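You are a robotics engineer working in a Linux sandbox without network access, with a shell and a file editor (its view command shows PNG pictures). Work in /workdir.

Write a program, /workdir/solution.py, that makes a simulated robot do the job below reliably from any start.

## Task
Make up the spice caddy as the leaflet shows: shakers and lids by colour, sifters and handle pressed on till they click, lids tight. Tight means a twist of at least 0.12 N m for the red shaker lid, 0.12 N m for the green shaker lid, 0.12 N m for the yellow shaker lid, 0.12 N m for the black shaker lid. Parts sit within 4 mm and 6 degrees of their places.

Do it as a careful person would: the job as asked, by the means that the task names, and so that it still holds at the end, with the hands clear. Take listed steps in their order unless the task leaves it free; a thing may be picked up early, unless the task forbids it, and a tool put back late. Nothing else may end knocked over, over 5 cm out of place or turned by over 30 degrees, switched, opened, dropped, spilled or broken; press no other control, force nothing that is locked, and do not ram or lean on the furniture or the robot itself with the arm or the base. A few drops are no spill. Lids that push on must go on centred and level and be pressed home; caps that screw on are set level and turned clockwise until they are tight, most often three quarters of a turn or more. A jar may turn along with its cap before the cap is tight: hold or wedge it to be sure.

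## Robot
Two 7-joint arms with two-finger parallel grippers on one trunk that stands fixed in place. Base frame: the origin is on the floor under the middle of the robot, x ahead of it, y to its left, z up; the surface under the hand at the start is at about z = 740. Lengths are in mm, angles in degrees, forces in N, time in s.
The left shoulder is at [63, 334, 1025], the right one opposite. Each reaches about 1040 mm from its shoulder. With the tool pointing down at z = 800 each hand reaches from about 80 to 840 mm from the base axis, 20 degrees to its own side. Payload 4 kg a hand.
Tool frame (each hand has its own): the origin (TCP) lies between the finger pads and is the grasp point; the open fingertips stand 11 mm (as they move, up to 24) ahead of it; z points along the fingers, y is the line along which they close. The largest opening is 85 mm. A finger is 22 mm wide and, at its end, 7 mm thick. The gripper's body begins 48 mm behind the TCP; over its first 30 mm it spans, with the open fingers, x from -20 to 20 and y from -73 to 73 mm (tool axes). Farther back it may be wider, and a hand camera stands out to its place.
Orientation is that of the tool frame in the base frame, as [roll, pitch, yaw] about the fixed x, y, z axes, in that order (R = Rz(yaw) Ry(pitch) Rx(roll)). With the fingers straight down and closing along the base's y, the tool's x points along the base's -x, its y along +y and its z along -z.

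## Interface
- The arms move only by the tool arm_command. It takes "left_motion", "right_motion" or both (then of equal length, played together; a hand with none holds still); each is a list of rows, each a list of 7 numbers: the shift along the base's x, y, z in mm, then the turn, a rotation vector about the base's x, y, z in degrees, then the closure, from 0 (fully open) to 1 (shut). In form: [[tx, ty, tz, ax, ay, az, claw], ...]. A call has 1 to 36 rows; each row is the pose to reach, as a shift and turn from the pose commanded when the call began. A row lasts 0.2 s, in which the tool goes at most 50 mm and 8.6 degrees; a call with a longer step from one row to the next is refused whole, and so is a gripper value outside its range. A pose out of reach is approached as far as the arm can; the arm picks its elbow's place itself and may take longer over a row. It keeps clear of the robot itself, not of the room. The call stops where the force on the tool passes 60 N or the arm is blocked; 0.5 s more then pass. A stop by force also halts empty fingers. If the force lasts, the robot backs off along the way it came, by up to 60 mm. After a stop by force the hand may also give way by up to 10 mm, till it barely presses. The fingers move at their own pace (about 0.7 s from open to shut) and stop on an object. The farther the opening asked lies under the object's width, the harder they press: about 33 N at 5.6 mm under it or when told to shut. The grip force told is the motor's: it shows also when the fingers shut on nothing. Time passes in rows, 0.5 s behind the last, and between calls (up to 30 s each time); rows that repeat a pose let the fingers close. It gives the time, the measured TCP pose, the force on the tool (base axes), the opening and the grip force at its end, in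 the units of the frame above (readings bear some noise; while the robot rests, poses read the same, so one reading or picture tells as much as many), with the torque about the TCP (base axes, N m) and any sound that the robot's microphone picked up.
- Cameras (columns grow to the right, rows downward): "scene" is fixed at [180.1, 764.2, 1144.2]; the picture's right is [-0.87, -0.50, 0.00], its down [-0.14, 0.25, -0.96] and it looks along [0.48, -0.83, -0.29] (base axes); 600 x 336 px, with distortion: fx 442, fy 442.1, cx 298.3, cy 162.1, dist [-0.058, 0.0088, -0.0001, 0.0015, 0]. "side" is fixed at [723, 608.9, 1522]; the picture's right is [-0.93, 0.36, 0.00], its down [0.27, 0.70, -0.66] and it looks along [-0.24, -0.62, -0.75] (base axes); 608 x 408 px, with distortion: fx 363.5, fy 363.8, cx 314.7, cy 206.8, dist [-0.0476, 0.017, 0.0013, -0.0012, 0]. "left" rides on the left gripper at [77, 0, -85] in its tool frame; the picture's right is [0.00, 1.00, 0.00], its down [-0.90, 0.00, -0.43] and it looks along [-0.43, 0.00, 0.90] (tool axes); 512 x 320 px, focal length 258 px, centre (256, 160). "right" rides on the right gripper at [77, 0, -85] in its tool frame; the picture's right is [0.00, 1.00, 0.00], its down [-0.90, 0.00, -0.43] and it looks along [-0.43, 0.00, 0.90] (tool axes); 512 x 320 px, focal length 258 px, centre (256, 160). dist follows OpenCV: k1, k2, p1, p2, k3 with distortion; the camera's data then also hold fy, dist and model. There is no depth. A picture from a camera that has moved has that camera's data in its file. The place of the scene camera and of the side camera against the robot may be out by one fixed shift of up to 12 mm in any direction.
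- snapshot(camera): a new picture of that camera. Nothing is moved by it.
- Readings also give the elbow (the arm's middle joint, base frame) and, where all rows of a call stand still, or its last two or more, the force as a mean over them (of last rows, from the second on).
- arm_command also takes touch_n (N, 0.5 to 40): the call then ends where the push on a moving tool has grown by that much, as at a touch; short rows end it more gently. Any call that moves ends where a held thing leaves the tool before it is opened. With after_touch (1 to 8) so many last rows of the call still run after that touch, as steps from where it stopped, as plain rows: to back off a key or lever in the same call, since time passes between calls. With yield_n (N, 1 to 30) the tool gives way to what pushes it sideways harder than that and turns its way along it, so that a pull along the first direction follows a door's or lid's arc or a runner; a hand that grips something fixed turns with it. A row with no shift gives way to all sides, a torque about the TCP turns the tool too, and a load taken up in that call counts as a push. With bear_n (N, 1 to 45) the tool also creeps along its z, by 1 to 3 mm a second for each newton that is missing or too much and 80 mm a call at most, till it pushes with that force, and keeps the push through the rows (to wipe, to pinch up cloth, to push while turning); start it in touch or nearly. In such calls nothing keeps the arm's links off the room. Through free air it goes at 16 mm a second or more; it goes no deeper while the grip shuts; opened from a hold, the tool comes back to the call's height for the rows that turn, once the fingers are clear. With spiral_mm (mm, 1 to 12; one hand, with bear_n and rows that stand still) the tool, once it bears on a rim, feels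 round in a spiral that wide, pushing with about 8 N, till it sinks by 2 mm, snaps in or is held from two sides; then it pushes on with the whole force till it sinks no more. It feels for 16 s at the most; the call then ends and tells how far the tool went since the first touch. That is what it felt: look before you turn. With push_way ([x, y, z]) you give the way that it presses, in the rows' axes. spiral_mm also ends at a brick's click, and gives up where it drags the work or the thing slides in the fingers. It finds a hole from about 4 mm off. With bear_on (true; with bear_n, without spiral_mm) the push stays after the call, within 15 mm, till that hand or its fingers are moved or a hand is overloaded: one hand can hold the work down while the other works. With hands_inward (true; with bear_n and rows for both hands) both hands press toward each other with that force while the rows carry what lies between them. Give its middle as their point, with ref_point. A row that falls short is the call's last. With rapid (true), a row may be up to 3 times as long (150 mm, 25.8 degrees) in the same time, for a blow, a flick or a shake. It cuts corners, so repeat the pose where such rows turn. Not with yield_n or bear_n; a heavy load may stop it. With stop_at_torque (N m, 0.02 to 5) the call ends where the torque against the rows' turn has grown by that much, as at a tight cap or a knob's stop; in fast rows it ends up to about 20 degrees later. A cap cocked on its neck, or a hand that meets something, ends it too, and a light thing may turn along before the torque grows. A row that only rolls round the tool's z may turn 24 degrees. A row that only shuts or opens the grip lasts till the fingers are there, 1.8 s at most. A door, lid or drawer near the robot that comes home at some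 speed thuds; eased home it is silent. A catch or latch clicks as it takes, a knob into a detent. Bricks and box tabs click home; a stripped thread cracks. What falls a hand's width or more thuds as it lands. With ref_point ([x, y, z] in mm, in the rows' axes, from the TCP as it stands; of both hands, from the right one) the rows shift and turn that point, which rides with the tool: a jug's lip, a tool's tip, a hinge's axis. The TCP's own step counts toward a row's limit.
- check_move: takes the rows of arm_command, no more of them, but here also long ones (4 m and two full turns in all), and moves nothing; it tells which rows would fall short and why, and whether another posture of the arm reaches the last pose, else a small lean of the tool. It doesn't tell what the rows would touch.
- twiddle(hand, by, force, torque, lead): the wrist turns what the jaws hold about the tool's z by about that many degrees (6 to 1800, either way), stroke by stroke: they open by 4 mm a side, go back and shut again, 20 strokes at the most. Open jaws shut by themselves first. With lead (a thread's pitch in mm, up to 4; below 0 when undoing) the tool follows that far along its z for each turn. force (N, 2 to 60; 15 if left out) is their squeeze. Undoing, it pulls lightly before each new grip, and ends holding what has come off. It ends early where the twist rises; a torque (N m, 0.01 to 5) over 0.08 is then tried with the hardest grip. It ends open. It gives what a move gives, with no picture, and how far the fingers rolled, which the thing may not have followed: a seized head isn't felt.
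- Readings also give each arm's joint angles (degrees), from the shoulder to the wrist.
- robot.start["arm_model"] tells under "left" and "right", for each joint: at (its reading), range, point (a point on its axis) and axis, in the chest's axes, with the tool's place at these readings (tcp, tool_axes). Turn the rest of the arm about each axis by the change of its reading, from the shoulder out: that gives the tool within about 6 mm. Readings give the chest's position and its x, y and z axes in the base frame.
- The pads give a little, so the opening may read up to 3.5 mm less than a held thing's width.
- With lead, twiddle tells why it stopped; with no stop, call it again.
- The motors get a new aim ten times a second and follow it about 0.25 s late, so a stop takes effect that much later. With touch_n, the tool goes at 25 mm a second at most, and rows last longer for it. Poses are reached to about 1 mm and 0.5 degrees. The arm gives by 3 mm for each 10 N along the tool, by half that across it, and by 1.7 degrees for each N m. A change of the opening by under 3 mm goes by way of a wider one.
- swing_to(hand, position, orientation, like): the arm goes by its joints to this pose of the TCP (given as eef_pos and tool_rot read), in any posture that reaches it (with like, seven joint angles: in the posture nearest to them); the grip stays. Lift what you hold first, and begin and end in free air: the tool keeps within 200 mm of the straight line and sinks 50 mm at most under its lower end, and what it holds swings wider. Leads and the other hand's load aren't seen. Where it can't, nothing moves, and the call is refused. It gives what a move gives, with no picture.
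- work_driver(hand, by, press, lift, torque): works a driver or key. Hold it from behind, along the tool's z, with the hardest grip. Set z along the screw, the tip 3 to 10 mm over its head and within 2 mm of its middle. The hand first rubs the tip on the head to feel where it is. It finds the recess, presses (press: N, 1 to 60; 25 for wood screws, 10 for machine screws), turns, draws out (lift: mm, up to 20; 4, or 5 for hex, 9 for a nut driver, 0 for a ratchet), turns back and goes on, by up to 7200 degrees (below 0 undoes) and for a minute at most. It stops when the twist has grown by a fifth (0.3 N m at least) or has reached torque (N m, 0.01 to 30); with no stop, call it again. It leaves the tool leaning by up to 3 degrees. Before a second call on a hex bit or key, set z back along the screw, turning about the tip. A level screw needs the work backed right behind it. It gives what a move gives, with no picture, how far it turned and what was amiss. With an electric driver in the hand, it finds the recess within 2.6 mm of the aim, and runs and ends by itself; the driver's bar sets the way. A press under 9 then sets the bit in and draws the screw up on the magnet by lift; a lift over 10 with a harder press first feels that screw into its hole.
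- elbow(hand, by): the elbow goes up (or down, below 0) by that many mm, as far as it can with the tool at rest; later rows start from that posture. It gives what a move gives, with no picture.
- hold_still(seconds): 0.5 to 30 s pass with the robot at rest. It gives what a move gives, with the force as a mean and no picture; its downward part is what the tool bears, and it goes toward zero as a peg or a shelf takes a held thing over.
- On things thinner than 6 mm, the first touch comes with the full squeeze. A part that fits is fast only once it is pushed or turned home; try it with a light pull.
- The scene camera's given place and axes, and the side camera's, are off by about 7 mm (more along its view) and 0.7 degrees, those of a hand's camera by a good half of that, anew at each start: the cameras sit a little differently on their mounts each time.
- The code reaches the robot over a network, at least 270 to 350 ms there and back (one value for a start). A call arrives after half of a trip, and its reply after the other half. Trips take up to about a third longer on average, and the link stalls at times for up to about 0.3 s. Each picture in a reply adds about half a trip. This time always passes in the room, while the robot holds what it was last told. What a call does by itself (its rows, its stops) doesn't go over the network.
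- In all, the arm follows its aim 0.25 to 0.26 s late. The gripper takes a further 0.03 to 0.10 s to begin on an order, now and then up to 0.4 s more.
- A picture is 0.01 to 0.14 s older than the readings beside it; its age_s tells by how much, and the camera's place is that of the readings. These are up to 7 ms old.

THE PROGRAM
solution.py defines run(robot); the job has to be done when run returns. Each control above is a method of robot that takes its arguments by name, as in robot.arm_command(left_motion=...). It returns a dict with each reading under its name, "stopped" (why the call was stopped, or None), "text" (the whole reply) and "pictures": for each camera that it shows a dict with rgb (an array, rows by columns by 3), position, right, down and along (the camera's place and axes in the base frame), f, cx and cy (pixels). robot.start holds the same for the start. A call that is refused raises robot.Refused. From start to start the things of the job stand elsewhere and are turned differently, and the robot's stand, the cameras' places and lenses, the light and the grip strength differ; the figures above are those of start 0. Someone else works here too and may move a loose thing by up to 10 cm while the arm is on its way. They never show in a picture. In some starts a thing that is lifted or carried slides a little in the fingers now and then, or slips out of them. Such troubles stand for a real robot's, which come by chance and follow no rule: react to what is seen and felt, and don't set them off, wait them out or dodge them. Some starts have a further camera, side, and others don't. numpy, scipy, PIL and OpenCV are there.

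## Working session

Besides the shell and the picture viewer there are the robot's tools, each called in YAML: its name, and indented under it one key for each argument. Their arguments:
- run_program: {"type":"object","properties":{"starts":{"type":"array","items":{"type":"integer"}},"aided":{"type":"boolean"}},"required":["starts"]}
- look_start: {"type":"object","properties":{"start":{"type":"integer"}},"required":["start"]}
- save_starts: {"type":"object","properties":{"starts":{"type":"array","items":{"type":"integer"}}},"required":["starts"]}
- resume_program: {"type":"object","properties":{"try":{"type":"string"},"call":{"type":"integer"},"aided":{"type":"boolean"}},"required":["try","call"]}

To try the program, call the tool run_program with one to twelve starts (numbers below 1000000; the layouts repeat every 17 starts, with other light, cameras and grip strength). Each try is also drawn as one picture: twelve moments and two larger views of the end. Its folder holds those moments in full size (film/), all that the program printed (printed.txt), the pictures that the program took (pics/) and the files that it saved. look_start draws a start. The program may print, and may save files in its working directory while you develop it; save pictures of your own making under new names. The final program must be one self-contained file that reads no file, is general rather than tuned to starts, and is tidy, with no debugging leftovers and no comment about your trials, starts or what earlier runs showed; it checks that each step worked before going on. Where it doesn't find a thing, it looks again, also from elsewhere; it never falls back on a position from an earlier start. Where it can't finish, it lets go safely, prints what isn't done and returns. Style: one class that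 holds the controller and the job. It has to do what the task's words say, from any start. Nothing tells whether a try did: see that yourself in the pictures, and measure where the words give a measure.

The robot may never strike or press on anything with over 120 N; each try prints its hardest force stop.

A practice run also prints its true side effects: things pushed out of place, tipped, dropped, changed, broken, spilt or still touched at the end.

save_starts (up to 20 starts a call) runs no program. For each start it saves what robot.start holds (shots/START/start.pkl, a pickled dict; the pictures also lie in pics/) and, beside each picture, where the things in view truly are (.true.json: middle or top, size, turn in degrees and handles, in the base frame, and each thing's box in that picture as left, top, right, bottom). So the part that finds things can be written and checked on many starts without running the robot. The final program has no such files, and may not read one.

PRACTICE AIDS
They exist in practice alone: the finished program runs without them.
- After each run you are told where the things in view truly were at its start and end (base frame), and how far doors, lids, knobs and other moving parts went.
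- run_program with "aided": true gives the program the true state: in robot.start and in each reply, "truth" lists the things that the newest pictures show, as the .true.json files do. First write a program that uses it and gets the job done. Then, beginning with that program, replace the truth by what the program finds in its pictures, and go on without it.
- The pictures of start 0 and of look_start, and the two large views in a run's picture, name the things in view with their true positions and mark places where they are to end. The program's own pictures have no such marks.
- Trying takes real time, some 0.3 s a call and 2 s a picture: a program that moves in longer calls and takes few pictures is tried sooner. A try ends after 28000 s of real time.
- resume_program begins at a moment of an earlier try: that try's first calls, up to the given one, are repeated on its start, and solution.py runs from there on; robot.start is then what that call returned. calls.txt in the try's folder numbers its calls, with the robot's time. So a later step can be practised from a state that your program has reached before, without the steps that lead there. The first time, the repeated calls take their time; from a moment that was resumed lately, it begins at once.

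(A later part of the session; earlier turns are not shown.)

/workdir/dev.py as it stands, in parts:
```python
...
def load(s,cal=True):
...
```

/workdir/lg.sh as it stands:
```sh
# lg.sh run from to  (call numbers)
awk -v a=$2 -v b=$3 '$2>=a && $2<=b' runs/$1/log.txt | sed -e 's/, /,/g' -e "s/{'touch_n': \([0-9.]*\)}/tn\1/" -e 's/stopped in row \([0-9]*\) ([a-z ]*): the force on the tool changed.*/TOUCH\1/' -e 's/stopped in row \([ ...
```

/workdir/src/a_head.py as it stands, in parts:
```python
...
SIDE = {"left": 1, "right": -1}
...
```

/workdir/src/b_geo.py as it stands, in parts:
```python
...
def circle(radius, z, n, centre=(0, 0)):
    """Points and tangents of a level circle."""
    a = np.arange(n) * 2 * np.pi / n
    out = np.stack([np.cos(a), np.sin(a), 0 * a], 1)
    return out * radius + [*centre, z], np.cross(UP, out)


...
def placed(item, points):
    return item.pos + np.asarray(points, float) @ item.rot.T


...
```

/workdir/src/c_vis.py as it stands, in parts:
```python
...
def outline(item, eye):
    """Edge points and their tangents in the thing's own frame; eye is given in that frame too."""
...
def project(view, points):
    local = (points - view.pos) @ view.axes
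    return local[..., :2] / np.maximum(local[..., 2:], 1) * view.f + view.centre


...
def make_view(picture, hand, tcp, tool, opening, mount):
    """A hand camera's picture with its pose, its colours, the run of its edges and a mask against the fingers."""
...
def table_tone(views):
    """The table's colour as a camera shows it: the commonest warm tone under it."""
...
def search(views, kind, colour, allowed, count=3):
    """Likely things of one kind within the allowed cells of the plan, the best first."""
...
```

```bash
cd /workdir && sed -n 1,330p src/e_job.py
```

```text
# ---------------------------------------------------------------- the job

class CaddyMaker:
    """Drives the two arms and makes up the caddy. A step that goes wrong raises RuntimeError and is tried again."""

    def __init__(self, robot):
        self.robot = robot
        self.state = robot.start
        self.opening = dict.fromkeys(SIDE, WIDE)
        self.mount = {hand: np.zeros(6) for hand in SIDE}
        self.tone = {hand: np.zeros(3, np.float32) for hand in SIDE}
        self.held = dict.fromkeys(SIDE)  # the thing in each hand, in the tool frame
        self.caddy = None
        self.trays = []
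        self.loose = []
        self.fitted = []  # (kind, colour of the pocket)
        self.depth = np.full(PLAN.shape[:2], -1000.0)

    # ------------------------------------------------------------ moving

    def pose(self, hand):
        rot = Rotation.from_euler("xyz", self.state[f"{hand}_tool_rot"], degrees=True).as_matrix()
        return np.array(self.state[f"{hand}_eef_pos"], float), rot

    def width(self, hand):
        return self.state[f"{hand}_grip_width"]

    def command(self, hand, steps, **options):
        """Plays rows of (shift, turn) at the hand's present opening; returns why they stopped, if they did."""
        closure = 1 - self.opening[hand] / WIDE
        rows = [[*map(float, shift), *map(float, turn), closure] for shift, turn in steps]
        self.state = self.robot.arm_command(**{f"{hand}_motion": rows}, **options)
        return self.state["stopped"]

    def grip(self, hand, opening):
        self.opening[hand] = float(opening)
        self.command(hand, [(np.zeros(3), np.zeros(3))] * 2)

    def move(self, hand, pos, rot=None, pace=40.0, touch=None):
        """Goes straight to a pose, by pace mm a row. With touch, returns whether that force ended the move."""
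        start, now = self.pose(hand)
        rot = now if rot is None else rot
        tilt = swing(now[:, 2], rot[:, 2])
        roll = heading(((spin(tilt) @ now).T @ rot)[:, 0])
        roll += 360 * round((posture(hand, pos, rot)[2] - posture(hand, start, now)[2] - roll) / 360)
        count = int(max(np.linalg.norm(pos - start) / pace, np.hypot(roll, np.linalg.norm(tilt)) / 8)) + 1
        speeds = np.ones(count) if touch else np.convolve(np.ones(count), np.ones(3))
        shares = np.r_[0, np.cumsum(speeds) / speeds.sum(), 1, 1]
        turns = [spin(tilt * share) @ spin(now[:, 2] * roll * share) for share in shares]
        for first in range(0, len(shares) - 1, 36):
            steps = [((pos - start) * (shares[i] - shares[first]), rotvec(turns[i] @ turns[first].T))
                     for i in range(first + 1, min(first + 37, len(shares)))]
            stopped = self.command(hand, steps, **({"touch_n": touch} if touch else {}))
            if stopped and touch and "as was asked" in stopped:
                return True
            if stopped:
                raise RuntimeError(f"the {hand} hand was stopped: {stopped}")
        if np.linalg.norm(self.pose(hand)[0] - pos) > 12:
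            raise RuntimeError(f"the {hand} hand fell short of its aim")
        return False

    def hold_on(self, hand, pos, rot, within=0.4):
        """Corrects the pose until it reads right."""
        for _ in range(5):
            here, now = self.pose(hand)
            if np.linalg.norm((pos - here) * (1, 1, 0.4)) < within and np.linalg.norm(rotvec(rot @ now.T)) < within:
                return
            self.move(hand, pos, rot)

    def lower(self, hand, pos, rot=None, pace=5.0):
        """Goes down through what should be free air."""
        if self.move(hand, pos, rot, pace, touch=6):
            raise RuntimeError(f"the {hand} hand met something on its way down")

    def rise(self, hand, height, pace=15.0):
        self.move(hand, self.pose(hand)[0] + UP * height, pace=pace)

    def travel(self, hand, pos, rot, opening=None):
        """Goes to a pose by way of the lowest level that clears everything."""
        start, now = self.pose(hand)
        load = self.held[hand]
        points = hand_points(self.width(hand)) if load is None else np.r_[hand_points(self.width(hand)), hull(load)]
        shares = np.linspace(0, 1, int(np.linalg.norm(pos - start) / 15) + 2)[:, None]
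        hub = np.concatenate([circle(r, 0, 12)[0] for r in np.linspace(0, 1, 4)])
        if np.linalg.norm(rotvec(rot @ now.T)) > 20:  # whichever way it turns, the hand stays within these discs
            layers = [(np.hypot(*p[:, :2].T).max(), p[:, 2].min()) for r in (now, rot) for turned_ in [points @ r.T]
                      for p in (turned_[turned_[:, 2] < top] for top in (10, 60, 300)) if len(p)]
            points = np.concatenate([hub * radius + UP * z for radius, z in layers])
        else:
            points = np.r_[points @ now.T, points @ rot.T]
        level = max(start[2], pos[2])
        while level < 1000 and self.room(((start + shares * (pos - start)) * (1, 1, 0) + UP * level)[:, None] + points) < 8:
            level += 8
        if level > start[2] + 3:
            self.move(hand, *self.raised(hand, start, now, level))
        if opening is not None:
            self.opening[hand] = float(opening)
        self.move(hand, *self.raised(hand, pos, rot, level))
        if level > pos[2] + 30:
            self.move(hand, pos + UP * 25, rot)
        if level > pos[2]:
            self.lower(hand, pos, rot)

    def raised(self, hand, pos, rot, level):
        """The pose lifted to a level, and drawn toward the shoulder if the arm needs that."""
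        pos = np.array([*pos[:2], level])
        for _ in range(20):
            if posture(hand, pos, rot)[0] < 722:
                break
            pos += 3 * unit((SHOULDER[hand] - pos) * (1, 1, 0))
        return pos, rot

    def unfold(self, hand):
        side = SIDE[hand]
        self.state = self.robot.swing_to(hand=hand, position=[430, 320 * side, 980], orientation=[180, 0, -90 * side],
                                         like=[0, 20, 0, 100, 0, 60, 90])

    def park(self, hand):
        self.travel(hand, np.array([400, 480 if hand == "left" else -340, 980.0]), down(90 * SIDE[hand]))

    # ------------------------------------------------------------ what stands where

    def seat(self, kind, colour=None):
        """A part as it sits in the finished caddy."""
        xy = (0, 0) if kind == "handle" else POCKETS[colour]
        return thing(kind, colour, placed(self.caddy, (*xy, SEAT[kind])), self.caddy.rot)

    def parts(self):
        return [self.seat(*part) for part in self.fitted]

    def things(self, but=None):
        built = [self.caddy] + self.parts() if self.caddy else []
        return [item for item in built + self.trays + self.loose if item is not but]

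    def room(self, points, but=None):
        """The least distance of the points from the things and from what stands round the table."""
        depth = on_plan(self.depth, points)
        over = (points[..., 2] - TABLE - 100 - 2 * np.maximum(depth, 0)) / 2
        near = [item for item in self.things(but) if np.linalg.norm(points - item.pos, axis=-1).min() < 230]
        return min(gaps(points, near).min(), np.maximum(-depth, over).min())

    def floor(self, pos):
        """The height of what a thing at this place stands on."""
        on_tray = any((abs((pos - tray.pos) @ tray.rot)[:2] < TRAY_HALVES[tray.colour]).all() for tray in self.trays)
        return TABLE + TRAY_FLOOR * on_tray

    def grounded(self, item):
        if item.kind == "handle":
            return item
        return moved(item, np.array([*item.pos[:2], self.floor(item.pos)]), item.rot)

    def replace(self, old, new):
        self.loose = [item for item in self.loose if item is not old] + [new] * (new is not None)
        return new

    # ------------------------------------------------------------ looking

    def look(self, hand):
        picture = self.robot.snapshot(camera=hand)["pictures"][hand]
        view = make_view(picture, hand, *self.pose(hand), self.width(hand), self.mount[hand])
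        view.tones -= self.tone[hand]
        return view

    def look_from(self, hand, target, height, yaws):
        """Pictures of a place from above, with the hand turned to each of those yaws that it can take."""
        views = []
        for yaw in yaws:
            pose = within_reach(hand, np.array([*target[:2], TABLE + 30]), height, down(yaw * SIDE[hand]))
            if pose:
                self.travel(hand, *pose, opening=WIDE if self.held[hand] is None else None)
                views.append(self.look(hand))
        return views

    def scan(self, hand):
        """Pictures of the hand's half of the table."""
        side, views = SIDE[hand], []
        stops = [(40, 0), (200, 0), (360, 0), (500, 0)] if hand == "left" else [(40, 0), (190, 0), (340, 0), (350, 22)]
        for y, lean in stops:
            self.travel(hand, np.array([600, y * side, 980.0]), down(90 * side, lean), opening=WIDE)
            views.append(self.look(hand))
        return views

    def calibrate(self, hand, views):
        """Finds the camera's true place on the hand from views of the caddy; returns the views put right."""
        for yaw, height in ((50, 155), (120, 100), (190, 125), (260, 100)):
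            views = views + self.look_from(hand, self.caddy.pos, height, [yaw])
        guess = self.caddy
        for reach in (14.0, 4.0):
            guess = fit(seeing(views, guess), guess, (10, 10, 0, 0, 0, 5), reach, mount=self.mount[hand])
            self.mount[hand] = guess.mount
        if guess.support < 0.6:
            raise RuntimeError(f"the {hand} camera does not agree with the caddy's outline")
        self.caddy = guess
        return [mounted(view, self.mount[hand]) for view in views]

    def survey(self):
        """Finds the caddy, the trays, the free table and all the parts."""
        views = {}
        for hand in SIDE:
            views[hand] = self.scan(hand)
            tone = table_tone(views[hand])
            self.tone[hand] += tone
            for view in views[hand]:
                view.tones -= tone
            self.park(hand)
        everywhere = np.ones(PLAN.shape[:2], bool)
        found = [item for hand in SIDE for item in search(views[hand], "caddy", None, everywhere, 2)]
        if not found:
            raise RuntimeError("the caddy is not to be seen")
        self.caddy = max(found, key=lambda item: item.rating)
        for hand in SIDE:
            views[hand] = self.calibrate(hand, views[hand])
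            self.park(hand)
        views = views["left"] + views["right"]
        self.trays = []
        for shape in TRAY_HALVES:
            free = ~np.any([footprint(item, 40) for item in [self.caddy] + self.trays], 0)
            self.trays += [tray for tray in search(views, "tray", shape, free, 2)[:1] if tray.rating > 0.35]
        self.depth = surroundings(views, [self.caddy] + self.trays)
        self.loose = []
        for kind, colour in [(kind, colour) for kind in ("shaker", "lid") for colour in POCKETS] + [("sifter", None)] * 4:
            self.replace(None, self.spot(views, kind, colour))
        for i, tray in enumerate(self.trays):
            if tray.colour == "long":
                self.trays[i] = tray = with_block(views, tray)
                views += self.look_from("right", placed(tray, -Y * BLOCK_PLACE), 180, (70, 130))
        self.replace(None, self.spot(views, "handle", None))
        self.park("right")

    def spot(self, views, kind, colour, but=None):
        """The best match for a loose thing in the views, apart from the things already known; or None."""
        allowed = (self.depth < 0) & ~footprint(self.caddy, 5)
        others = [item for item in self.loose if item is not but and (item.kind == kind or kind == "handle")
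                  and (kind in ("sifter", "handle"))]
        for item in others:
            allowed &= ~footprint(item, 2)
        found = search(views, kind, colour, allowed)
        return self.grounded(found[0]) if found and found[0].rating > BELIEF[kind] else None

    def find_again(self, hand, kind, colour, last=None):
        """Looks round the place where a thing was last, then over the whole table."""
        views = [] if last is None else self.look_from(hand, middle(last), 180, (70, 130))
        found = self.spot(views, kind, colour, but=last) if views else None
        if found is None:
            found = self.spot(views + self.scan(hand), kind, colour, but=last)
        if found is None:
            other = "left" if hand == "right" else "right"
            self.park(hand)
            found = self.spot(self.scan(other), kind, colour, but=last)
            self.park(other)
        self.replace(last, found)
        if found is None:
            raise RuntimeError(f"the {colour or 'loose'} {kind} is not to be seen")
        return found

    def track_caddy(self, hand, views):
        """Brings the caddy's pose up to date from the views, looking again from above if it has gone."""
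        carried = [self.carried(hand)] if self.held[hand] else []
        found = settle(views, self.caddy, 4.0, blockers=self.parts() + carried)
        if found.support < 0.6:
            views = self.look_from(hand, self.caddy.pos, 190, (70, 130))
            carried = [self.carried(hand)] if self.held[hand] else []
            guesses = search(views, "caddy", None, self.depth < 0, 2)
            if not guesses:
                raise RuntimeError("the caddy is not to be seen")
            self.caddy = guesses[0]
            found = settle(views, self.caddy, 4.0, blockers=self.parts() + carried)
        self.caddy = found

    def carried(self, hand):
        tcp, tool = self.pose(hand)
        return moved(self.held[hand], tcp + tool @ self.held[hand].pos, tool @ self.held[hand].rot)

    def note_held(self, hand, item):
        tcp, tool = self.pose(hand)
        self.held[hand] = moved(item, (item.pos - tcp) @ tool, tool.T @ item.rot)

    def check_held(self, hand):
        """Takes a picture, measures how the held thing sits in the fingers and returns the picture."""
        view = self.look(hand)
        found = in_hand(view, self.carried(hand))
        if self.width(hand) < 8:
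            raise RuntimeError(f"the {found.kind} is no longer in the {hand} hand")
        if found.support > 0.35:
            self.note_held(hand, found)
        return view

    # ------------------------------------------------------------ taking and setting down

    def grasp_choices(self, item):
        """Ways to take a thing, as (point to pinch, tool's turn, openings, width, cost)."""
        leans = (0, -8, 8, -16, 16, -24, 24, -32, 32)
        if item.kind == "shaker":
            return [(placed(item, UP * 61), down(heading(item.rot[:, 0]) + yaw, lean), (54, 58, 64), abs(lean) / 4 + 4 * (lean != 0))
                    for yaw in range(0, 360, 90) for lean in leans]
        if lies(item):
            return [(placed(item, UP * along) + (6 - tip_lead(16)) * rot[:, 2], rot, (26, 32, 40), abs(lean) / 6 + abs(along - 65) / 15)
                    for along in range(45, 96, 5) for yaw in (0, 180) for lean in leans[:7]
                    for rot in [down(heading(item.rot[:, 2]) + yaw, lean)]]
        heights, openings = {"sifter": ([25], (45, 50)), "lid": ((29, 33), (54, 60)), "handle": ([137], (42, 50))}[item.kind]
        return [(placed(item, UP * (heights[0] - 18)) + UP * (z - heights[0] + 11 * np.sin(np.radians(abs(lean)))) - 18 * rot[:, 2],
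                 rot, openings, abs(lean) / 4 + 4 * (lean != 0) + (z - heights[0]) / 2)
                for z in heights for yaw in range(0, 360, 15) for lean in leans for rot in [down(yaw, lean)]]

    def plan_grasp(self, hand, item):
        """The grasp with the most room round the fingers, with little lean and the wrist at ease."""
        plans = []
        for pos, rot, openings, cost in sorted(self.grasp_choices(item), key=lambda choice: choice[3]):
            if plans and cost > 16 - max(plan.worth for plan in plans):
                break
            if reachable(hand, pos, rot, 720) and reachable(hand, pos + UP * 30, rot, 724):
                for opening in openings:
                    points = pos + hand_points(opening) @ rot.T + UP * np.r_[0, 20, 45][:, None, None]
                    room = self.room(points)
                    worth = 2 * min(room, 8) + 3 * min(room - 2, 0) - cost - (posture(hand, pos, rot)[2] / 110) ** 4
                    plans.append(Record(pos=pos, rot=rot, opening=opening, room=room, worth=worth))
        if not plans:
            raise RuntimeError(f"the {item.kind} is out of reach")
        return max(plans, key=lambda plan: plan.worth)

    def take(self, hand, item):
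        """Grasps a loose thing and lifts it a little; looks on the way whether it is still there."""
        for _ in range(5):
            plan = self.plan_grasp(hand, item)
            top = max(hull(other)[:, 2].max() for other in self.loose if np.linalg.norm(other.pos - item.pos) < 60)
            hover = UP * (top + 14 + tip_lead(plan.opening) - plan.pos[2])
            self.travel(hand, *self.raised(hand, plan.pos, plan.rot, (plan.pos + hover)[2]), opening=plan.opening)
            views = [self.look(hand)]
```

```bash
cd /workdir && sed -n '331,$p' src/e_job.py
```

```text
            seen = settle(views, item, 5.0, rise=0.3)
            if seen.rating < BELIEF[item.kind]:
                item = self.find_again(hand, item.kind, item.colour, item)
                continue
            item = self.replace(item, seen)
            plan, before = self.plan_grasp(hand, item), plan
            if np.linalg.norm(rotvec(plan.rot @ before.rot.T)) > 12:
                self.travel(hand, *self.raised(hand, plan.pos, plan.rot, (plan.pos + hover)[2]))
            self.opening[hand] = float(plan.opening)
            if self.descend_on(hand, item, plan):
                break
            item = self.find_again(hand, item.kind, item.colour, item)
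        else:
            raise RuntimeError(f"the fingers do not get round the {item.kind}")
        self.note_held(hand, item)
        self.replace(item, None)
        held = self.held[hand]
        held.pos[1] -= middle(held)[1]
        if item.kind == "shaker":
            held.rot = spin(UP * -wrap(heading(held.rot[:, 0]), 90)) @ held.rot
        self.move(hand, *self.raised(hand, *self.pose(hand), self.pose(hand)[0][2] + 28), pace=8)
        self.check_held(hand)

    def descend_on(self, hand, item, plan):
        """Lowers the open fingers round a thing and shuts them; returns whether they hold it."""
        top = hull(item)[:, 2].max()
        above = plan.pos + UP * (top + 4 + tip_lead(plan.opening) - plan.pos[2])
        self.move(hand, *self.raised(hand, above, plan.rot, above[2]))
        self.hold_on(hand, *self.raised(hand, above, plan.rot, above[2]), within=0.8)
        met = self.move(hand, plan.pos, plan.rot, pace=2.5, touch=4)
        if not met or self.pose(hand)[0][2] < plan.pos[2] + 2:
            self.hold_on(hand, plan.pos, plan.rot, within=0.7)
            seen = settle([self.look(hand)], item, 4.0, rise=0.3)
            if seen.rating > BELIEF[item.kind] * 0.6 and np.linalg.norm(middle(seen) - middle(item)) < 5:
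                self.grip(hand, 0)
                if abs(self.width(hand) - (16 if lies(item) else 2 * RADIUS[item.kind])) < 3.5:
                    return True
                self.grip(hand, plan.opening)
        self.move(hand, *self.raised(hand, self.pose(hand)[0], plan.rot, above[2] + 15), pace=15)
        return False

    def release(self, hand, opening, rise=45.0):
        """Opens the fingers and draws them up; returns the thing as it was left."""
        item = self.carried(hand)
        self.grip(hand, opening)
        self.held[hand] = None
        self.move(hand, *self.raised(hand, *self.pose(hand), self.pose(hand)[0][2] + rise), pace=12)
        return item

    def holding_pose(self, hand, foot, yaw):
        """The tool's pose, at about this yaw, that stands the held thing upright at foot."""
        held = self.held[hand]
        rot = spin(swing(down(yaw) @ held.rot[:, 2], UP)) @ down(yaw)
        if held.kind == "shaker":
            rot = spin(UP * -wrap(heading(rot @ held.rot[:, 0]) - yaw, 90)) @ rot
        return foot - rot @ held.pos, rot

    def set_down(self, hand):
        """Stands the held thing on free table where the hand reaches it with the tool upright."""
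        here, now = self.pose(hand)
        places = lattice(np.arange(380, 700, 20), np.arange(-500, 560, 20), [TABLE])
        room = np.minimum(gaps(places + UP * 6, self.things()), -on_plan(self.depth, places))
        worth = np.minimum(room, 90) - 0.08 * np.linalg.norm(places - here, axis=1)
        yaw = heading(now[:, 1]) - 90
        for foot in places[np.argsort(-worth)]:
            pos, rot = self.holding_pose(hand, foot, yaw)
            if self.floor(foot) == TABLE and reachable(hand, pos, rot) and reachable(hand, pos + UP * 80, down(90 * SIDE[hand]), 690):
                break
        self.travel(hand, pos + UP * 12, rot)
        self.check_held(hand)
        pos, rot = self.holding_pose(hand, foot, yaw)
        self.move(hand, pos + UP * 10, rot)
        self.move(hand, pos - UP * 8, rot, pace=1, touch=3)
        item = self.release(hand, self.width(hand) + 14, rise=50)
        return self.replace(None, self.grounded(moved(item, item.pos, spin(swing(item.rot[:, 2], UP)) @ item.rot)))

    def fetch(self, hand, kind, colour=None):
        """Brings a thing into the hand with the tool along its axis; one taken at a slant is set down and taken anew."""
        known = [item for item in self.loose if (item.kind, item.colour) == (kind, colour)]
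        known = known or [self.find_again(hand, kind, colour)]
        self.take(hand, max(known, key=lambda item: self.plan_grasp(hand, item).worth))
        if kind != "handle" and abs(self.held[hand].rot[2, 2]) < np.cos(np.radians(5)):
            self.take(hand, self.set_down(hand))

    # ------------------------------------------------------------ the steps

    def bring_caddy_near(self):
        """Slides the empty caddy, held by the wall between two pockets, to where both hands reach all of it."""
        hand = "left" if self.caddy.pos[1] > 0 else "right"
        self.track_caddy(hand, self.look_from(hand, self.caddy.pos, 130, [90]))
        route = self.caddy_route()
        if route is None:
            return self.park(hand)
        grasps = [(placed(self.caddy, spin(UP * wall) @ X * 46 + UP * 40), down(heading(self.caddy.rot[:, 0]) + wall + flip, lean), lean)
                  for wall in range(0, 360, 90) for flip in (0, 180) for lean in (0, -10, 10, -20, 20)]
        grasps = [g for g in grasps if all(reachable(hand, g[0] + shift + UP * z, g[1]) for shift in [0 * UP, *route] for z in (0, 50))]
        if not grasps:
            raise RuntimeError("the caddy is out of reach")
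        pos, rot, _ = min(grasps, key=lambda g: abs(g[2]) + g[0][0] / 10 + abs(posture(hand, *g[:2])[2]) / 30)
        self.travel(hand, pos + UP * 45, rot, opening=66)
        before = self.caddy
        self.track_caddy(hand, [self.look(hand)])
        if np.linalg.norm(self.caddy.pos - before.pos) > 4:
            raise RuntimeError("the caddy has moved")
        self.lower(hand, pos, rot, pace=3)
        self.grip(hand, 0)
        if abs(self.width(hand) - 44) > 4:
            raise RuntimeError("the fingers missed the caddy's wall")
        for shift in route:
            self.move(hand, pos + shift, rot, pace=12)
        self.caddy = moved(self.caddy, self.caddy.pos + route[-1], self.caddy.rot)
        self.grip(hand, 66)
        self.rise(hand, 50)
        self.track_caddy(hand, self.look_from(hand, self.caddy.pos, 130, [90]))
        self.park(hand)

    def caddy_route(self):
        """Two shifts that lead the caddy past everything to a roomy place near the robot; None if it may stay."""
        others = self.trays + self.loose
        free = np.minimum(ndimage.distance_transform_edt(~np.any([footprint(o, 0) for o in others], 0)) * CELL, -self.depth)
        rim = rectangle(CADDY_HALF, CADDY_HALF, 0, 19, share=19 / 18)[0] @ self.caddy.rot.T

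        def room(shifts):
            return on_plan(free, self.caddy.pos + shifts[..., None, :] + rim).min(-1)

        shifts = lattice(np.arange(-330, 101, 10), np.arange(-200, 201, 10), [0])
        goals = self.caddy.pos + shifts
        stretch = np.max([np.hypot(*(goals - shoulder)[:, :2].T) for shoulder in SHOULDER.values()], 0)
        worth = (np.minimum(room(shifts), 45) - np.maximum(stretch - 590, 0) - 0.3 * np.maximum(450 - goals[:, 0], 0)
                 - 0.03 * np.linalg.norm(shifts, axis=1) - 5 * shifts.any(1))
        needed = min(room(np.zeros(3)) - 2, 8)
        along = np.linspace(0, 1, 30)[:, None, None]
        for shift in shifts[np.argsort(-worth)]:
            if not shift.any():
                return None
            corners = np.r_[[shift / 2], lattice(np.linspace(shift[0], 0, 6), np.arange(-60, 61, 10), [0])]
            least = np.minimum(room(along * corners), room(corners + along * (shift - corners))).min(0)
            if least.max() > needed:
                return [corners[np.minimum(least, 25).argmax()], shift]
        return None

    def bring_over(self, hand, kind, colour, gap):
        """Carries the held part to gap above its seat, lines it up by sight, and returns its pose when seated."""
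        def aim(yaw):
            seat = self.seat(kind, colour)
            return self.holding_pose(hand, seat.pos, heading(seat.rot[:, 0]) + yaw)

        def worth(yaw):
            pos, rot = aim(yaw)
            inward = unit(self.caddy.pos - pos)[:2] @ rot[:2, 0]
            room = self.room(pos + hand_points(self.width(hand) + 10) @ rot.T + UP * gap, but=self.caddy)
            return min(room, 6) + 3 * inward - (posture(hand, pos, rot)[2] / 100) ** 4 - 100 * (not reachable(hand, pos + UP * gap, rot, 722))

        yaw = max(range(0, 360, 90 if kind == "shaker" else 15), key=worth)
        for _ in range(4):
            pos, rot = aim(yaw)
            self.travel(hand, pos + UP * (gap + 10), rot)
            self.track_caddy(hand, [self.check_held(hand)])
            if np.linalg.norm(aim(yaw)[0] - self.pose(hand)[0] + UP * (gap + 10)) < 8:
                break
        else:
            raise RuntimeError("the caddy does not keep still")
        pos, rot = aim(yaw)
        self.lower(hand, pos + UP * gap, rot, pace=2)
        self.hold_on(hand, pos + UP * gap, rot, within=0.3)
        return pos, rot

    def check_seated(self, hand, kind, colour):
        """Looks whether a part sits where it should."""
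        view = self.look(hand)
        self.fitted.append((kind, colour))
        self.track_caddy(hand, [view])
        seat = self.seat(kind, colour)
        found = settle([view], seat, 3.0, rise=3.0)
        if found.support < 0.3 or np.linalg.norm(found.pos - seat.pos) > 5:
            self.fitted.pop()
            raise RuntimeError(f"the {kind} does not sit right")

    def fit_shaker(self, colour):
        hand, depth = "left", CADDY_HEIGHT - SEAT["shaker"]
        self.fetch(hand, "shaker", colour)
        for nudge in NUDGES:
            pos, rot = self.bring_over(hand, "shaker", colour, depth + 4)
            pos = pos + rot @ nudge
            self.hold_on(hand, pos + UP * (depth + 4), rot, within=0.3)
            if not self.move(hand, pos + UP * (depth - 6), rot, pace=1, touch=4):
                self.move(hand, pos - UP * 5, rot, pace=1.5, touch=6)
            if self.pose(hand)[0][2] < pos[2] + 5:
                self.release(hand, 58, rise=75)
                return self.check_seated(hand, "shaker", colour)
            self.move(hand, np.array([*self.pose(hand)[0][:2], pos[2] + depth + 8]), pace=8)
        raise RuntimeError("the shaker does not go into its pocket")

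    def press(self, hand, pos, rot, force):
        """Presses the held part toward its seat at pos; returns whether it clicked."""
        for _ in range(3):
            self.move(hand, self.pose(hand)[0] * (1, 1, 0) + UP * (pos[2] - 12), rot, pace=1, touch=force / 3)
            if "heard" in self.state["text"]:
                return True
        return False

    def fit_sifter(self, colour):
        hand = "right"
        self.fetch(hand, "sifter")
        for nudge in NUDGES:
            pos, rot = self.bring_over(hand, "sifter", colour, 11)
            self.hold_on(hand, pos + rot @ nudge + UP * 11, rot, within=0.3)
            if self.press(hand, pos, rot, 30):
                self.release(hand, 50, rise=50)
                return self.check_seated(hand, "sifter", colour)
            self.rise(hand, 18, pace=6)
        raise RuntimeError("the sifter does not click")

    def fit_lid(self, colour):
        hand = "right"
        self.fetch(hand, "lid", colour)
        pos, rot = self.bring_over(hand, "lid", colour, 25)
        self.move(hand, pos - UP * 6, rot, pace=1, touch=5)
        self.grip(hand, 56)
        self.held[hand] = None
        seat = self.seat("lid", colour)
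        self.hold_on(hand, seat.pos + UP * 31, down(heading(rot[:, 1]) - 90))
        self.state = self.robot.twiddle(hand=hand, by=720, force=20, torque=0.2, lead=3)
        if "rose to the torque" not in self.state["text"]:
            raise RuntimeError("the lid does not come tight")
        self.opening[hand] = self.width(hand)
        self.rise(hand, 55)
        self.check_seated(hand, "lid", colour)

    def fit_handle(self):
        hand, depth = "right", CADDY_HEIGHT - SEAT["handle"]
        self.fetch(hand, "handle")
        if abs(self.held[hand].rot[2, 2]) < 0.7:
            raise RuntimeError("lying")
        for nudge in NUDGES:
            pos, rot = self.bring_over(hand, "handle", None, depth + 4)
            self.hold_on(hand, pos + rot @ nudge + UP * (depth + 4), rot, within=0.3)
            self.move(hand, pos + rot @ nudge - UP * 5, rot, pace=1, touch=4)
            if self.pose(hand)[0][2] < pos[2] + depth - 5 and self.press(hand, pos, rot, 45):
                self.release(hand, 50, rise=50)
                return self.check_seated(hand, "handle", None)
            self.move(hand, np.array([*self.pose(hand)[0][:2], pos[2] + depth + 8]), pace=8)
        raise RuntimeError("the handle does not click")

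    def attempt(self, step, *arguments):
        """Runs a step, again after a setback; returns whether it worked."""
        for _ in range(2):
            try:
                step(*arguments)
                return True
            except (RuntimeError, self.robot.Refused) as setback:
                print(f"{step.__name__}{arguments}: {setback}")
                self.recover()
        return False

    def recover(self):
        for hand in SIDE:
            if self.held[hand] is not None and self.width(hand) > 8:
                self.set_down(hand)
            self.held[hand] = None
            if self.width(hand) < WIDE - 12:
                self.grip(hand, self.width(hand) + 12)

    def run(self):
        for hand in ("right", "left"):
            self.unfold(hand)
        self.attempt(self.survey)
        self.attempt(self.bring_caddy_near)
        for colour in POCKETS:
            self.attempt(self.fit_shaker, colour)
        self.park("left")
        for step in (self.fit_sifter, self.fit_lid):
            for colour in POCKETS:
                self.attempt(step, colour)
        self.attempt(self.fit_handle)
        self.park("right")


def run(robot):
    CaddyMaker(robot).run()
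```

```bash
cd /workdir && ls runs | tail -20; ls runs/008_start6 | head -20; cat dev.py; grep "== " runs/008_start15/log.txt
```

```text
002_start2
003_start10
004_start15
005_start15
006_start17
006_start21
006_start24
007_start18
007_start19
007_start20
007_start22
007_start25
007_start26
007_start28
007_start30
007_start32
007_start33
008_start11
008_start15
008_start6
calls.txt
film
film.png
log.txt
pics
printed.txt
replies.pkl
solution.py
import pickle, glob, sys
for f in ('a_head','b_geo','c_vis'): exec(open(f'/workdir/src/{f}.py').read())
STARTS=sorted(int(f[5:-4]) for f in glob.glob('data/*.pkl'))
CAL=pickle.load(open('cal.pkl','rb'))
COL=dict(paprika='red',oregano='green',garlic='yellow',pepper='black')
def load(s,cal=True):
    d=pickle.load(open(f'data/{s}.pkl','rb')); V=[]
    for p in d['views']:
        v=make_view(p,p['hand'],p['tcp'],p['rot'],p['opening'],CAL[s,p['hand']] if cal else np.zeros(6)); v.tag=p['tag']; v.rgb=p['rgb']; V.append(v)
    for h in ('left','right'):
        t=table_tone([v for v in V if v.hand==h and v.tag=='survey'])
        for v in V:
            if v.hand==h: v.tones-=t
    T=[]
    for t in d['things']:
        n=t['name']; w=n.split()
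        if 'size' not in t: continue
        c=np.array(t['centre']); foot=[*c[:2],t['foot_top_z'][0]]; R=spin(UP*t['yaw'])
        if w[-1]=='shaker': u=thing('shaker',COL[w[0]],foot,R)
        elif w[-1]=='lid': u=thing('lid',w[0],foot)
        elif w[-1]=='sifter': u=thing('sifter','white',foot)
        elif n=='spice caddy': u=thing('caddy',None,foot,spin(UP*(t['yaw']+90)))
        elif w[-1]=='tray': u=thing('tray','long' if w[0]=='lid' else 'square',foot,spin(UP*(t['yaw']+90)))
        elif w[-1]=='handle': u=thing('handle' if t['tilt']<30 else 'lying',None,foot); u.t=t
        else: continue
        u.name=n; T.append(u)
    return V,T
def draw(v,item,sc=3,half=70,img=None):
    P,_=outline(item,(v.pos-item.pos)@item.rot); uv=project(v,placed(item,P)); c=(uv.max(0)+uv.min(0))/2
    im=cv2.getRectSubPix(v.image.astype(np.uint8) if not hasattr(v,'rgb') else v.rgb,(2*half+1,)*2,tuple(map(float,c))); im=cv2.resize((255*(im/255.)**.7).astype(np.uint8),None,fx=sc,fy=sc,interpolation=cv2.INTER_CUBIC)[...,::-1].copy()
    for q in uv: cv2.circle(im,tuple(((q-c+half+.5)*sc-.5).round().astype(int).tolist()),1,(255,255,0),-1)
    return im
def sheet(ims,cols,out='v/a.png'):
    while len(ims)%cols: ims.append(ims[0]*0)
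    cv2.imwrite(out,np.concatenate([np.concatenate(ims[i:i+cols],1) for i in range(0,len(ims),cols)],0))
169 67 == bring_caddy_near
214 86 == fit_shaker red
278 117 == fit_shaker green
340 148 == fit_shaker yellow
395 174 == fit_shaker black
422 187 == set_down left
680 322 == recover
680 322 == set_down left
703 332 == fit_shaker black
709 335 == find_again left shaker black
727 344 == find_again left shaker black
1002 486 == recover
1002 486 == set_down left
1032 498 == fit_sifter red
1041 502 == find_again right sifter
1116 541 == fit_sifter green
1176 572 == fit_sifter yellow
1243 606 == fit_sifter black
1547 758 == recover
1547 758 == set_down right
1567 768 == fit_sifter black
1856 912 == recover
1856 912 == set_down right
1876 922 == fit_lid red
1887 927 == find_again right lid red
1908 937 == find_again right lid red
1929 947 == find_again right lid red
1950 957 == find_again right lid red
1969 966 == find_again right lid red
1980 971 == recover
1980 971 == fit_lid red
1989 975 == find_again right lid red
2008 984 == find_again right lid red
2028 993 == find_again right lid red
2047 1002 == find_again right lid red
2068 1012 == find_again right lid red
2080 1018 == recover
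2080 1018 == fit_lid green
2089 1022 == find_again right lid green
2109 1031 == find_again right lid green
2128 1040 == find_again right lid green
2148 1049 == find_again right lid green
2167 1058 == find_again right lid green
2180 1064 == recover
2180 1064 == fit_lid green
2188 1068 == find_again right lid green
2208 1077 == find_again right lid green
2229 1087 == find_again right lid green
2250 1097 == find_again right lid green
2272 1107 == find_again right lid green
2284 1113 == recover
2284 1113 == fit_lid yellow
2294 1117 == find_again right lid yellow
2315 1126 == find_again right lid yellow
2336 1135 == find_again right lid yellow
2357 1144 == find_again right lid yellow
2378 1153 == find_again right lid yellow
2390 1158 == recover
2390 1158 == fit_lid yellow
2400 1162 == find_again right lid yellow
2421 1171 == find_again right lid yellow
2442 1180 == find_again right lid yellow
2463 1189 == find_again right lid yellow
2486 1199 == find_again right lid yellow
2498 1204 == recover
2498 1204 == fit_lid black
2506 1208 == find_again right lid black
2526 1217 == find_again right lid black
2546 1226 == find_again right lid black
2567 1236 == find_again right lid black
2588 1246 == find_again right lid black
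2600 1252 == recover
2600 1252 == fit_lid black
2609 1256 == find_again right lid black
2630 1266 == find_again right lid black
2650 1275 == find_again right lid black
2671 1285 == find_again right lid black
2690 1294 == find_again right lid black
2701 1299 == recover
2701 1299 == fit_handle
```

View /workdir/start0/pics/000_side.png

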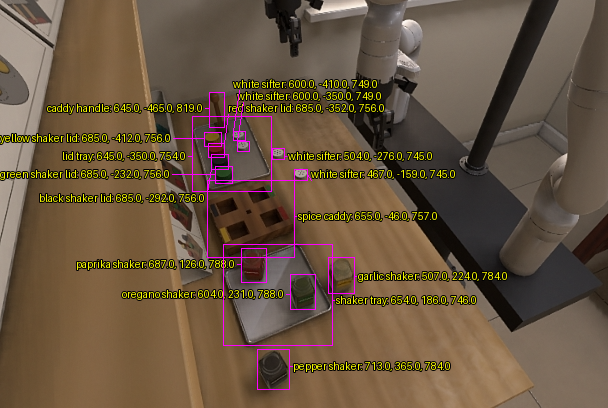

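```bash
cd /workdir && cat > dv.py <<'EOF'
import pickle, glob, sys, re, ast
for f in ('a_head','b_geo','c_vis','d_arm','e_job'): exec(open(f'/workdir/src/{f}.py').read())
COL=dict(paprika='red',oregano='green',garlic='yellow',pepper='black')
def euler(r): return Rotation.from_euler('xyz',r,degrees=True).as_matrix()
def load_run(run):
    R=pickle.load(open(f'runs/{run}/replies.pkl','rb')); log=open(f'runs/{run}/log.txt').read()
    m=ast.literal_eval(re.search(r'mounts (.*)',log).group(1)); mount=dict(zip(SIDE,map(np.array,m)))
    V={}; st=None
    for i,(name,k,o) in enumerate(R):
        if isinstance(o,str): continue
        if name!='snapshot': st=o; continue
        h=k['camera']
        if h not in SIDE: continue
        v=make_view(o['pictures'][h],h,np.array(st[h+'_eef_pos']),euler(st[h+'_tool_rot']),st[h+'_grip_width'],mount[h]); v.rgb=o['pictures'][h]['rgb']; v.n=i+1; v.width=st[h+'_grip_width']; v.truth=o.get('truth'); V[i+1]=v
    for h in SIDE:
        t=table_tone([v for v in V.values() if v.hand==h][:4])
        for v in V.values():
            if v.hand==h: v.tones-=t
    return V,R
def big(v,sc=2,g=.7):
    return cv2.resize((255*(v.rgb/255.)**g).astype(np.uint8),None,fx=sc,fy=sc,interpolation=cv2.INTER_CUBIC)[...,::-1].copy()
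def label(im,t):
    cv2.putText(im,str(t),(4,14),0,.45,(0,0,0),3); cv2.putText(im,str(t),(4,14),0,.45,(0,255,255),1); return im
def draw(v,item,sc=3,half=70,dots=True):
    P,_=outline(item,(v.pos-item.pos)@item.rot); uv=project(v,placed(item,P)); c=(uv.max(0)+uv.min(0))/2
    im=cv2.getRectSubPix(v.rgb,(2*half+1,)*2,tuple(map(float,c))); im=cv2.resize((255*(im/255.)**.7).astype(np.uint8),None,fx=sc,fy=sc,interpolation=cv2.INTER_CUBIC)[...,::-1].copy()
    if dots:
        for q in uv: cv2.circle(im,tuple(((q-c+half+.5)*sc-.5).round().astype(int).tolist()),1,(255,255,0),-1)
    return im
def sheet(ims,cols,out='v/a.png'):
    ims=list(ims)
    while len(ims)%cols: ims.append(ims[0]*0)
    cv2.imwrite(out,np.concatenate([np.concatenate(ims[i:i+cols],1) for i in range(0,len(ims),cols)],0))
EOF
sh lg.sh 008_start15 174 200 170; python3 -c "
exec(open('dv.py').read())
V,R=load_run('008_start15')
ns=[n for n in V if 86<n<200]; print(ns)
sheet([label(big(V[n],1),n) for n in ns if n<117 or n>174][:12],3)
"
```

```text
395 174 settle caddy None [535.1,10.1,740] z[0,0,1] y-11.4 s0.83 r0.48 d [0.3,-0.2,0] -0.0
395 174 settle shaker yellow [589.5,45.7,749.4] z[0,0,1] y-12.4 s0.92 r0.80 d [0.2,-0.4,1.4] -1.0
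395 174 == fit_shaker black
395 174 plan shaker [660.6,323.7,805] yaw -156 lean 0 open 64 room 9.0 worth 16.0
395 174 plan shaker [660.6,323.7,805] yaw -156 lean 0 open 64 room 9.0 worth 16.0
400 175 l [660.1,323.2,883.9] [180,-0.1,24.3] F [0.7,-0.3,0] T -0.03 w 64.6 
403 176 l [660.3,323.7,864] [180,-0.1,24.3] F [-0.5,-0.5,0.8] T 0.0 w 64.6 tn6
403 177 settle shaker black [655.6,320.5,744] z[0,0,1] y27.1 s0.70 r0.40 d [-5,-3.3,0] 2.7
403 177 plan shaker [655.6,320.5,805] yaw -153 lean 0 open 64 room 9.0 worth 16.0
405 178 l [656.3,321.2,854.2] [180,0,27] F [0.5,0.3,-1] T -0.01 w 64.6 
407 179 l [655.5,320.4,854.3] [180,0,27] F [-0.7,-1.2,0.6] T 0.01 w 64.6 
412 180 l [655.1,319.8,804.2] [180,0,27] F [0.9,-0.1,0.1] T 0.02 w 64.6 tn4
414 181 l [656.4,320.3,805.9] [180,0,27.5] F [0.5,0.4,0.2] T 0.0 w 64.6 
416 182 l [654.9,321.1,804.7] [180,0,27] F [0.1,0.5,0.6] T 0.03 w 64.6 
417 183 l [655.6,320.2,804.7] [180,0,27] F [-0.2,-0.2,0.2] T 0.0 w 64.6 
417 184 settle shaker black [655,321.2,743.9] z[0,0,1] y25.2 s0.75 r0.50 d [-0.6,0.7,-0.1] -1.8
420 185 l [655.8,320,804.9] [179.9,0,27] F [-0.5,0.3,-0.2] T -0.01 w 45.8 
422 186 l [655.9,319.8,832.3] [180,0,27] F [0.2,-0.5,-1.3] T -0.03 w 45.8 
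422 187 in_hand shaker black [649.4,315.9,770.9] z[0.142,0.071,0.987] y26.9 s0.76 r0.56 tool [-7.6,0.5,61.4] d [-7.6,0.6,0.5] [0,-9.2,0]
422 187 == set_down left
425 188 l [658.7,459.8,833.1] [179.9,-8.9,27.1] F [-0.1,-0.5,-2.1] T 0.01 w 45.8 
427 189 l [657.2,459.5,813.9] [-180,-9.3,27.1] F [-0.3,0.9,-1.5] T 0.01 w 45.8 tn6
427 190 in_hand shaker black [659.7,460,752.3] z[0.001,0,1] y27.0 s0.79 r0.61 tool [-7.5,0.7,61.2] d [0.1,0.2,-0.3] [0,-0.2,0]
429 191 l [656.8,459.3,811.2] [-180,-9.3,27.1] F [0.4,0,-1.7] T 0.0 w 45.8 
432 192 l [657.4,459.7,803.5] [-180,-9.3,27.1] F [-1.2,-1.1,1] T 0.0 w 45.8 tn3 TOUCH11
434 193 l [656.6,459,803.4] [-180,-9.3,27.1] F [-0.5,-0.4,0.4] T 0.02 w 60.1 
436 194 l [655.7,459.4,853.2] [-180,-9.3,27.1] F [-0.3,0.1,-0.3] T 0.02 w 60.3 
436 194 plan shaker [659.9,460.2,801] yaw -153 lean 0 open 64 room 9.0 worth 16.0
438 195 l [656.9,458.3,860] [-180,-9.3,27.1] F [-0.6,-0.4,0.5] T 0.0 w 60.3 
440 196 l [659.6,461,860.6] [179.9,-0.2,27.1] F [0,-0.8,0.3] T -0.01 w 64.5 
440 197 settle shaker black [666,464.3,739.9] z[0,0,1] y24.7 s0.90 r0.65 d [6,4.1,-0.1] -2.3
440 197 plan shaker [666,464.3,800.9] yaw -155 lean 0 open 64 room 9.0 worth 16.0
443 198 l [666.4,464.7,849.7] [179.9,0.2,24.4] F [0.3,0.5,0.1] T 0.01 w 64.5 
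448 199 l [665.5,464,800.1] [-180,-0.2,24.9] F [-0.9,-0.9,0.7] T 0.0 w 63.9 tn4
448 200 settle shaker black [666.5,463.4,739.9] z[0,0,1] y25.8 s0.62 r0.43 d [0.6,-0.8,-0.1] 1.1
[90, 93, 96, 101, 117, 120, 124, 127, 132, 148, 151, 160, 163, 168, 174, 177, 184, 187, 190, 197]
```

View /workdir/v/a.png

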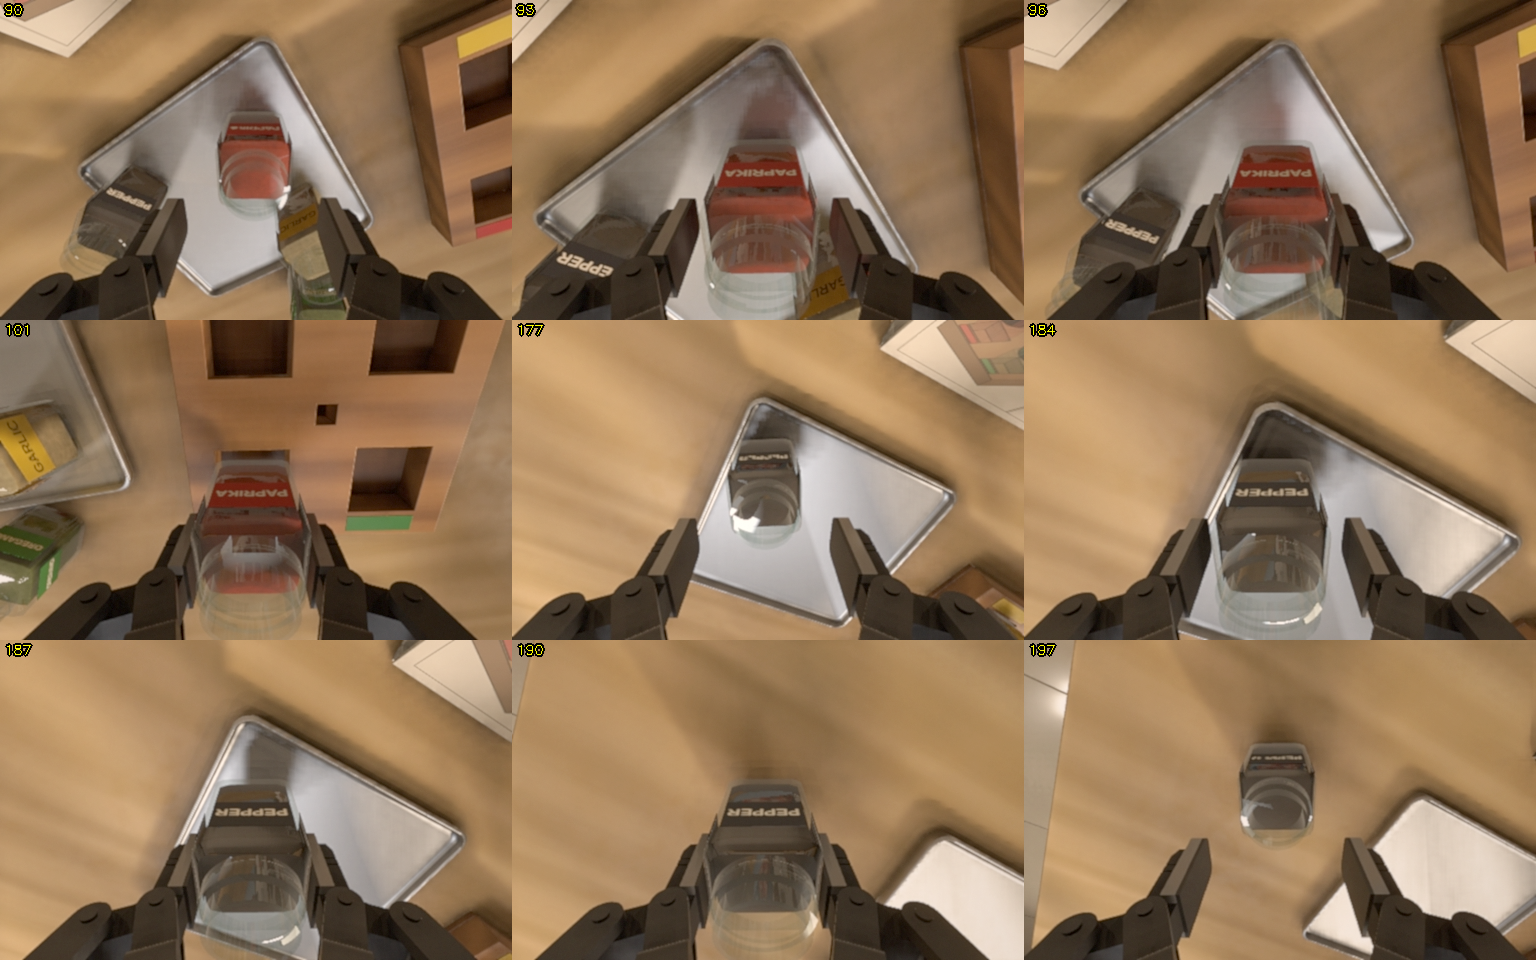

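```bash
cd /workdir && python3 -c "
exec(open('dv.py').read())
V,R=load_run('008_start15')
ims=[]
for n in (96,127,163,187,93,124,160,184):
    im=big(V[n],3,.55)[100*3:320*3,190*3:322*3]; ims.append(label(im.copy(),n))
sheet(ims,4)
d=pickle.load(open('data/0.pkl','rb'))
for t in d['things'][:3]: print(t)
"
```

```text
Traceback (most recent call last):
  File "<string>", line 8, in <module>
    d=pickle.load(open('data/0.pkl','rb'))
                  ~~~~^^^^^^^^^^^^^^^^^^^
FileNotFoundError: [Errno 2] No such file or directory: 'data/0.pkl'
```

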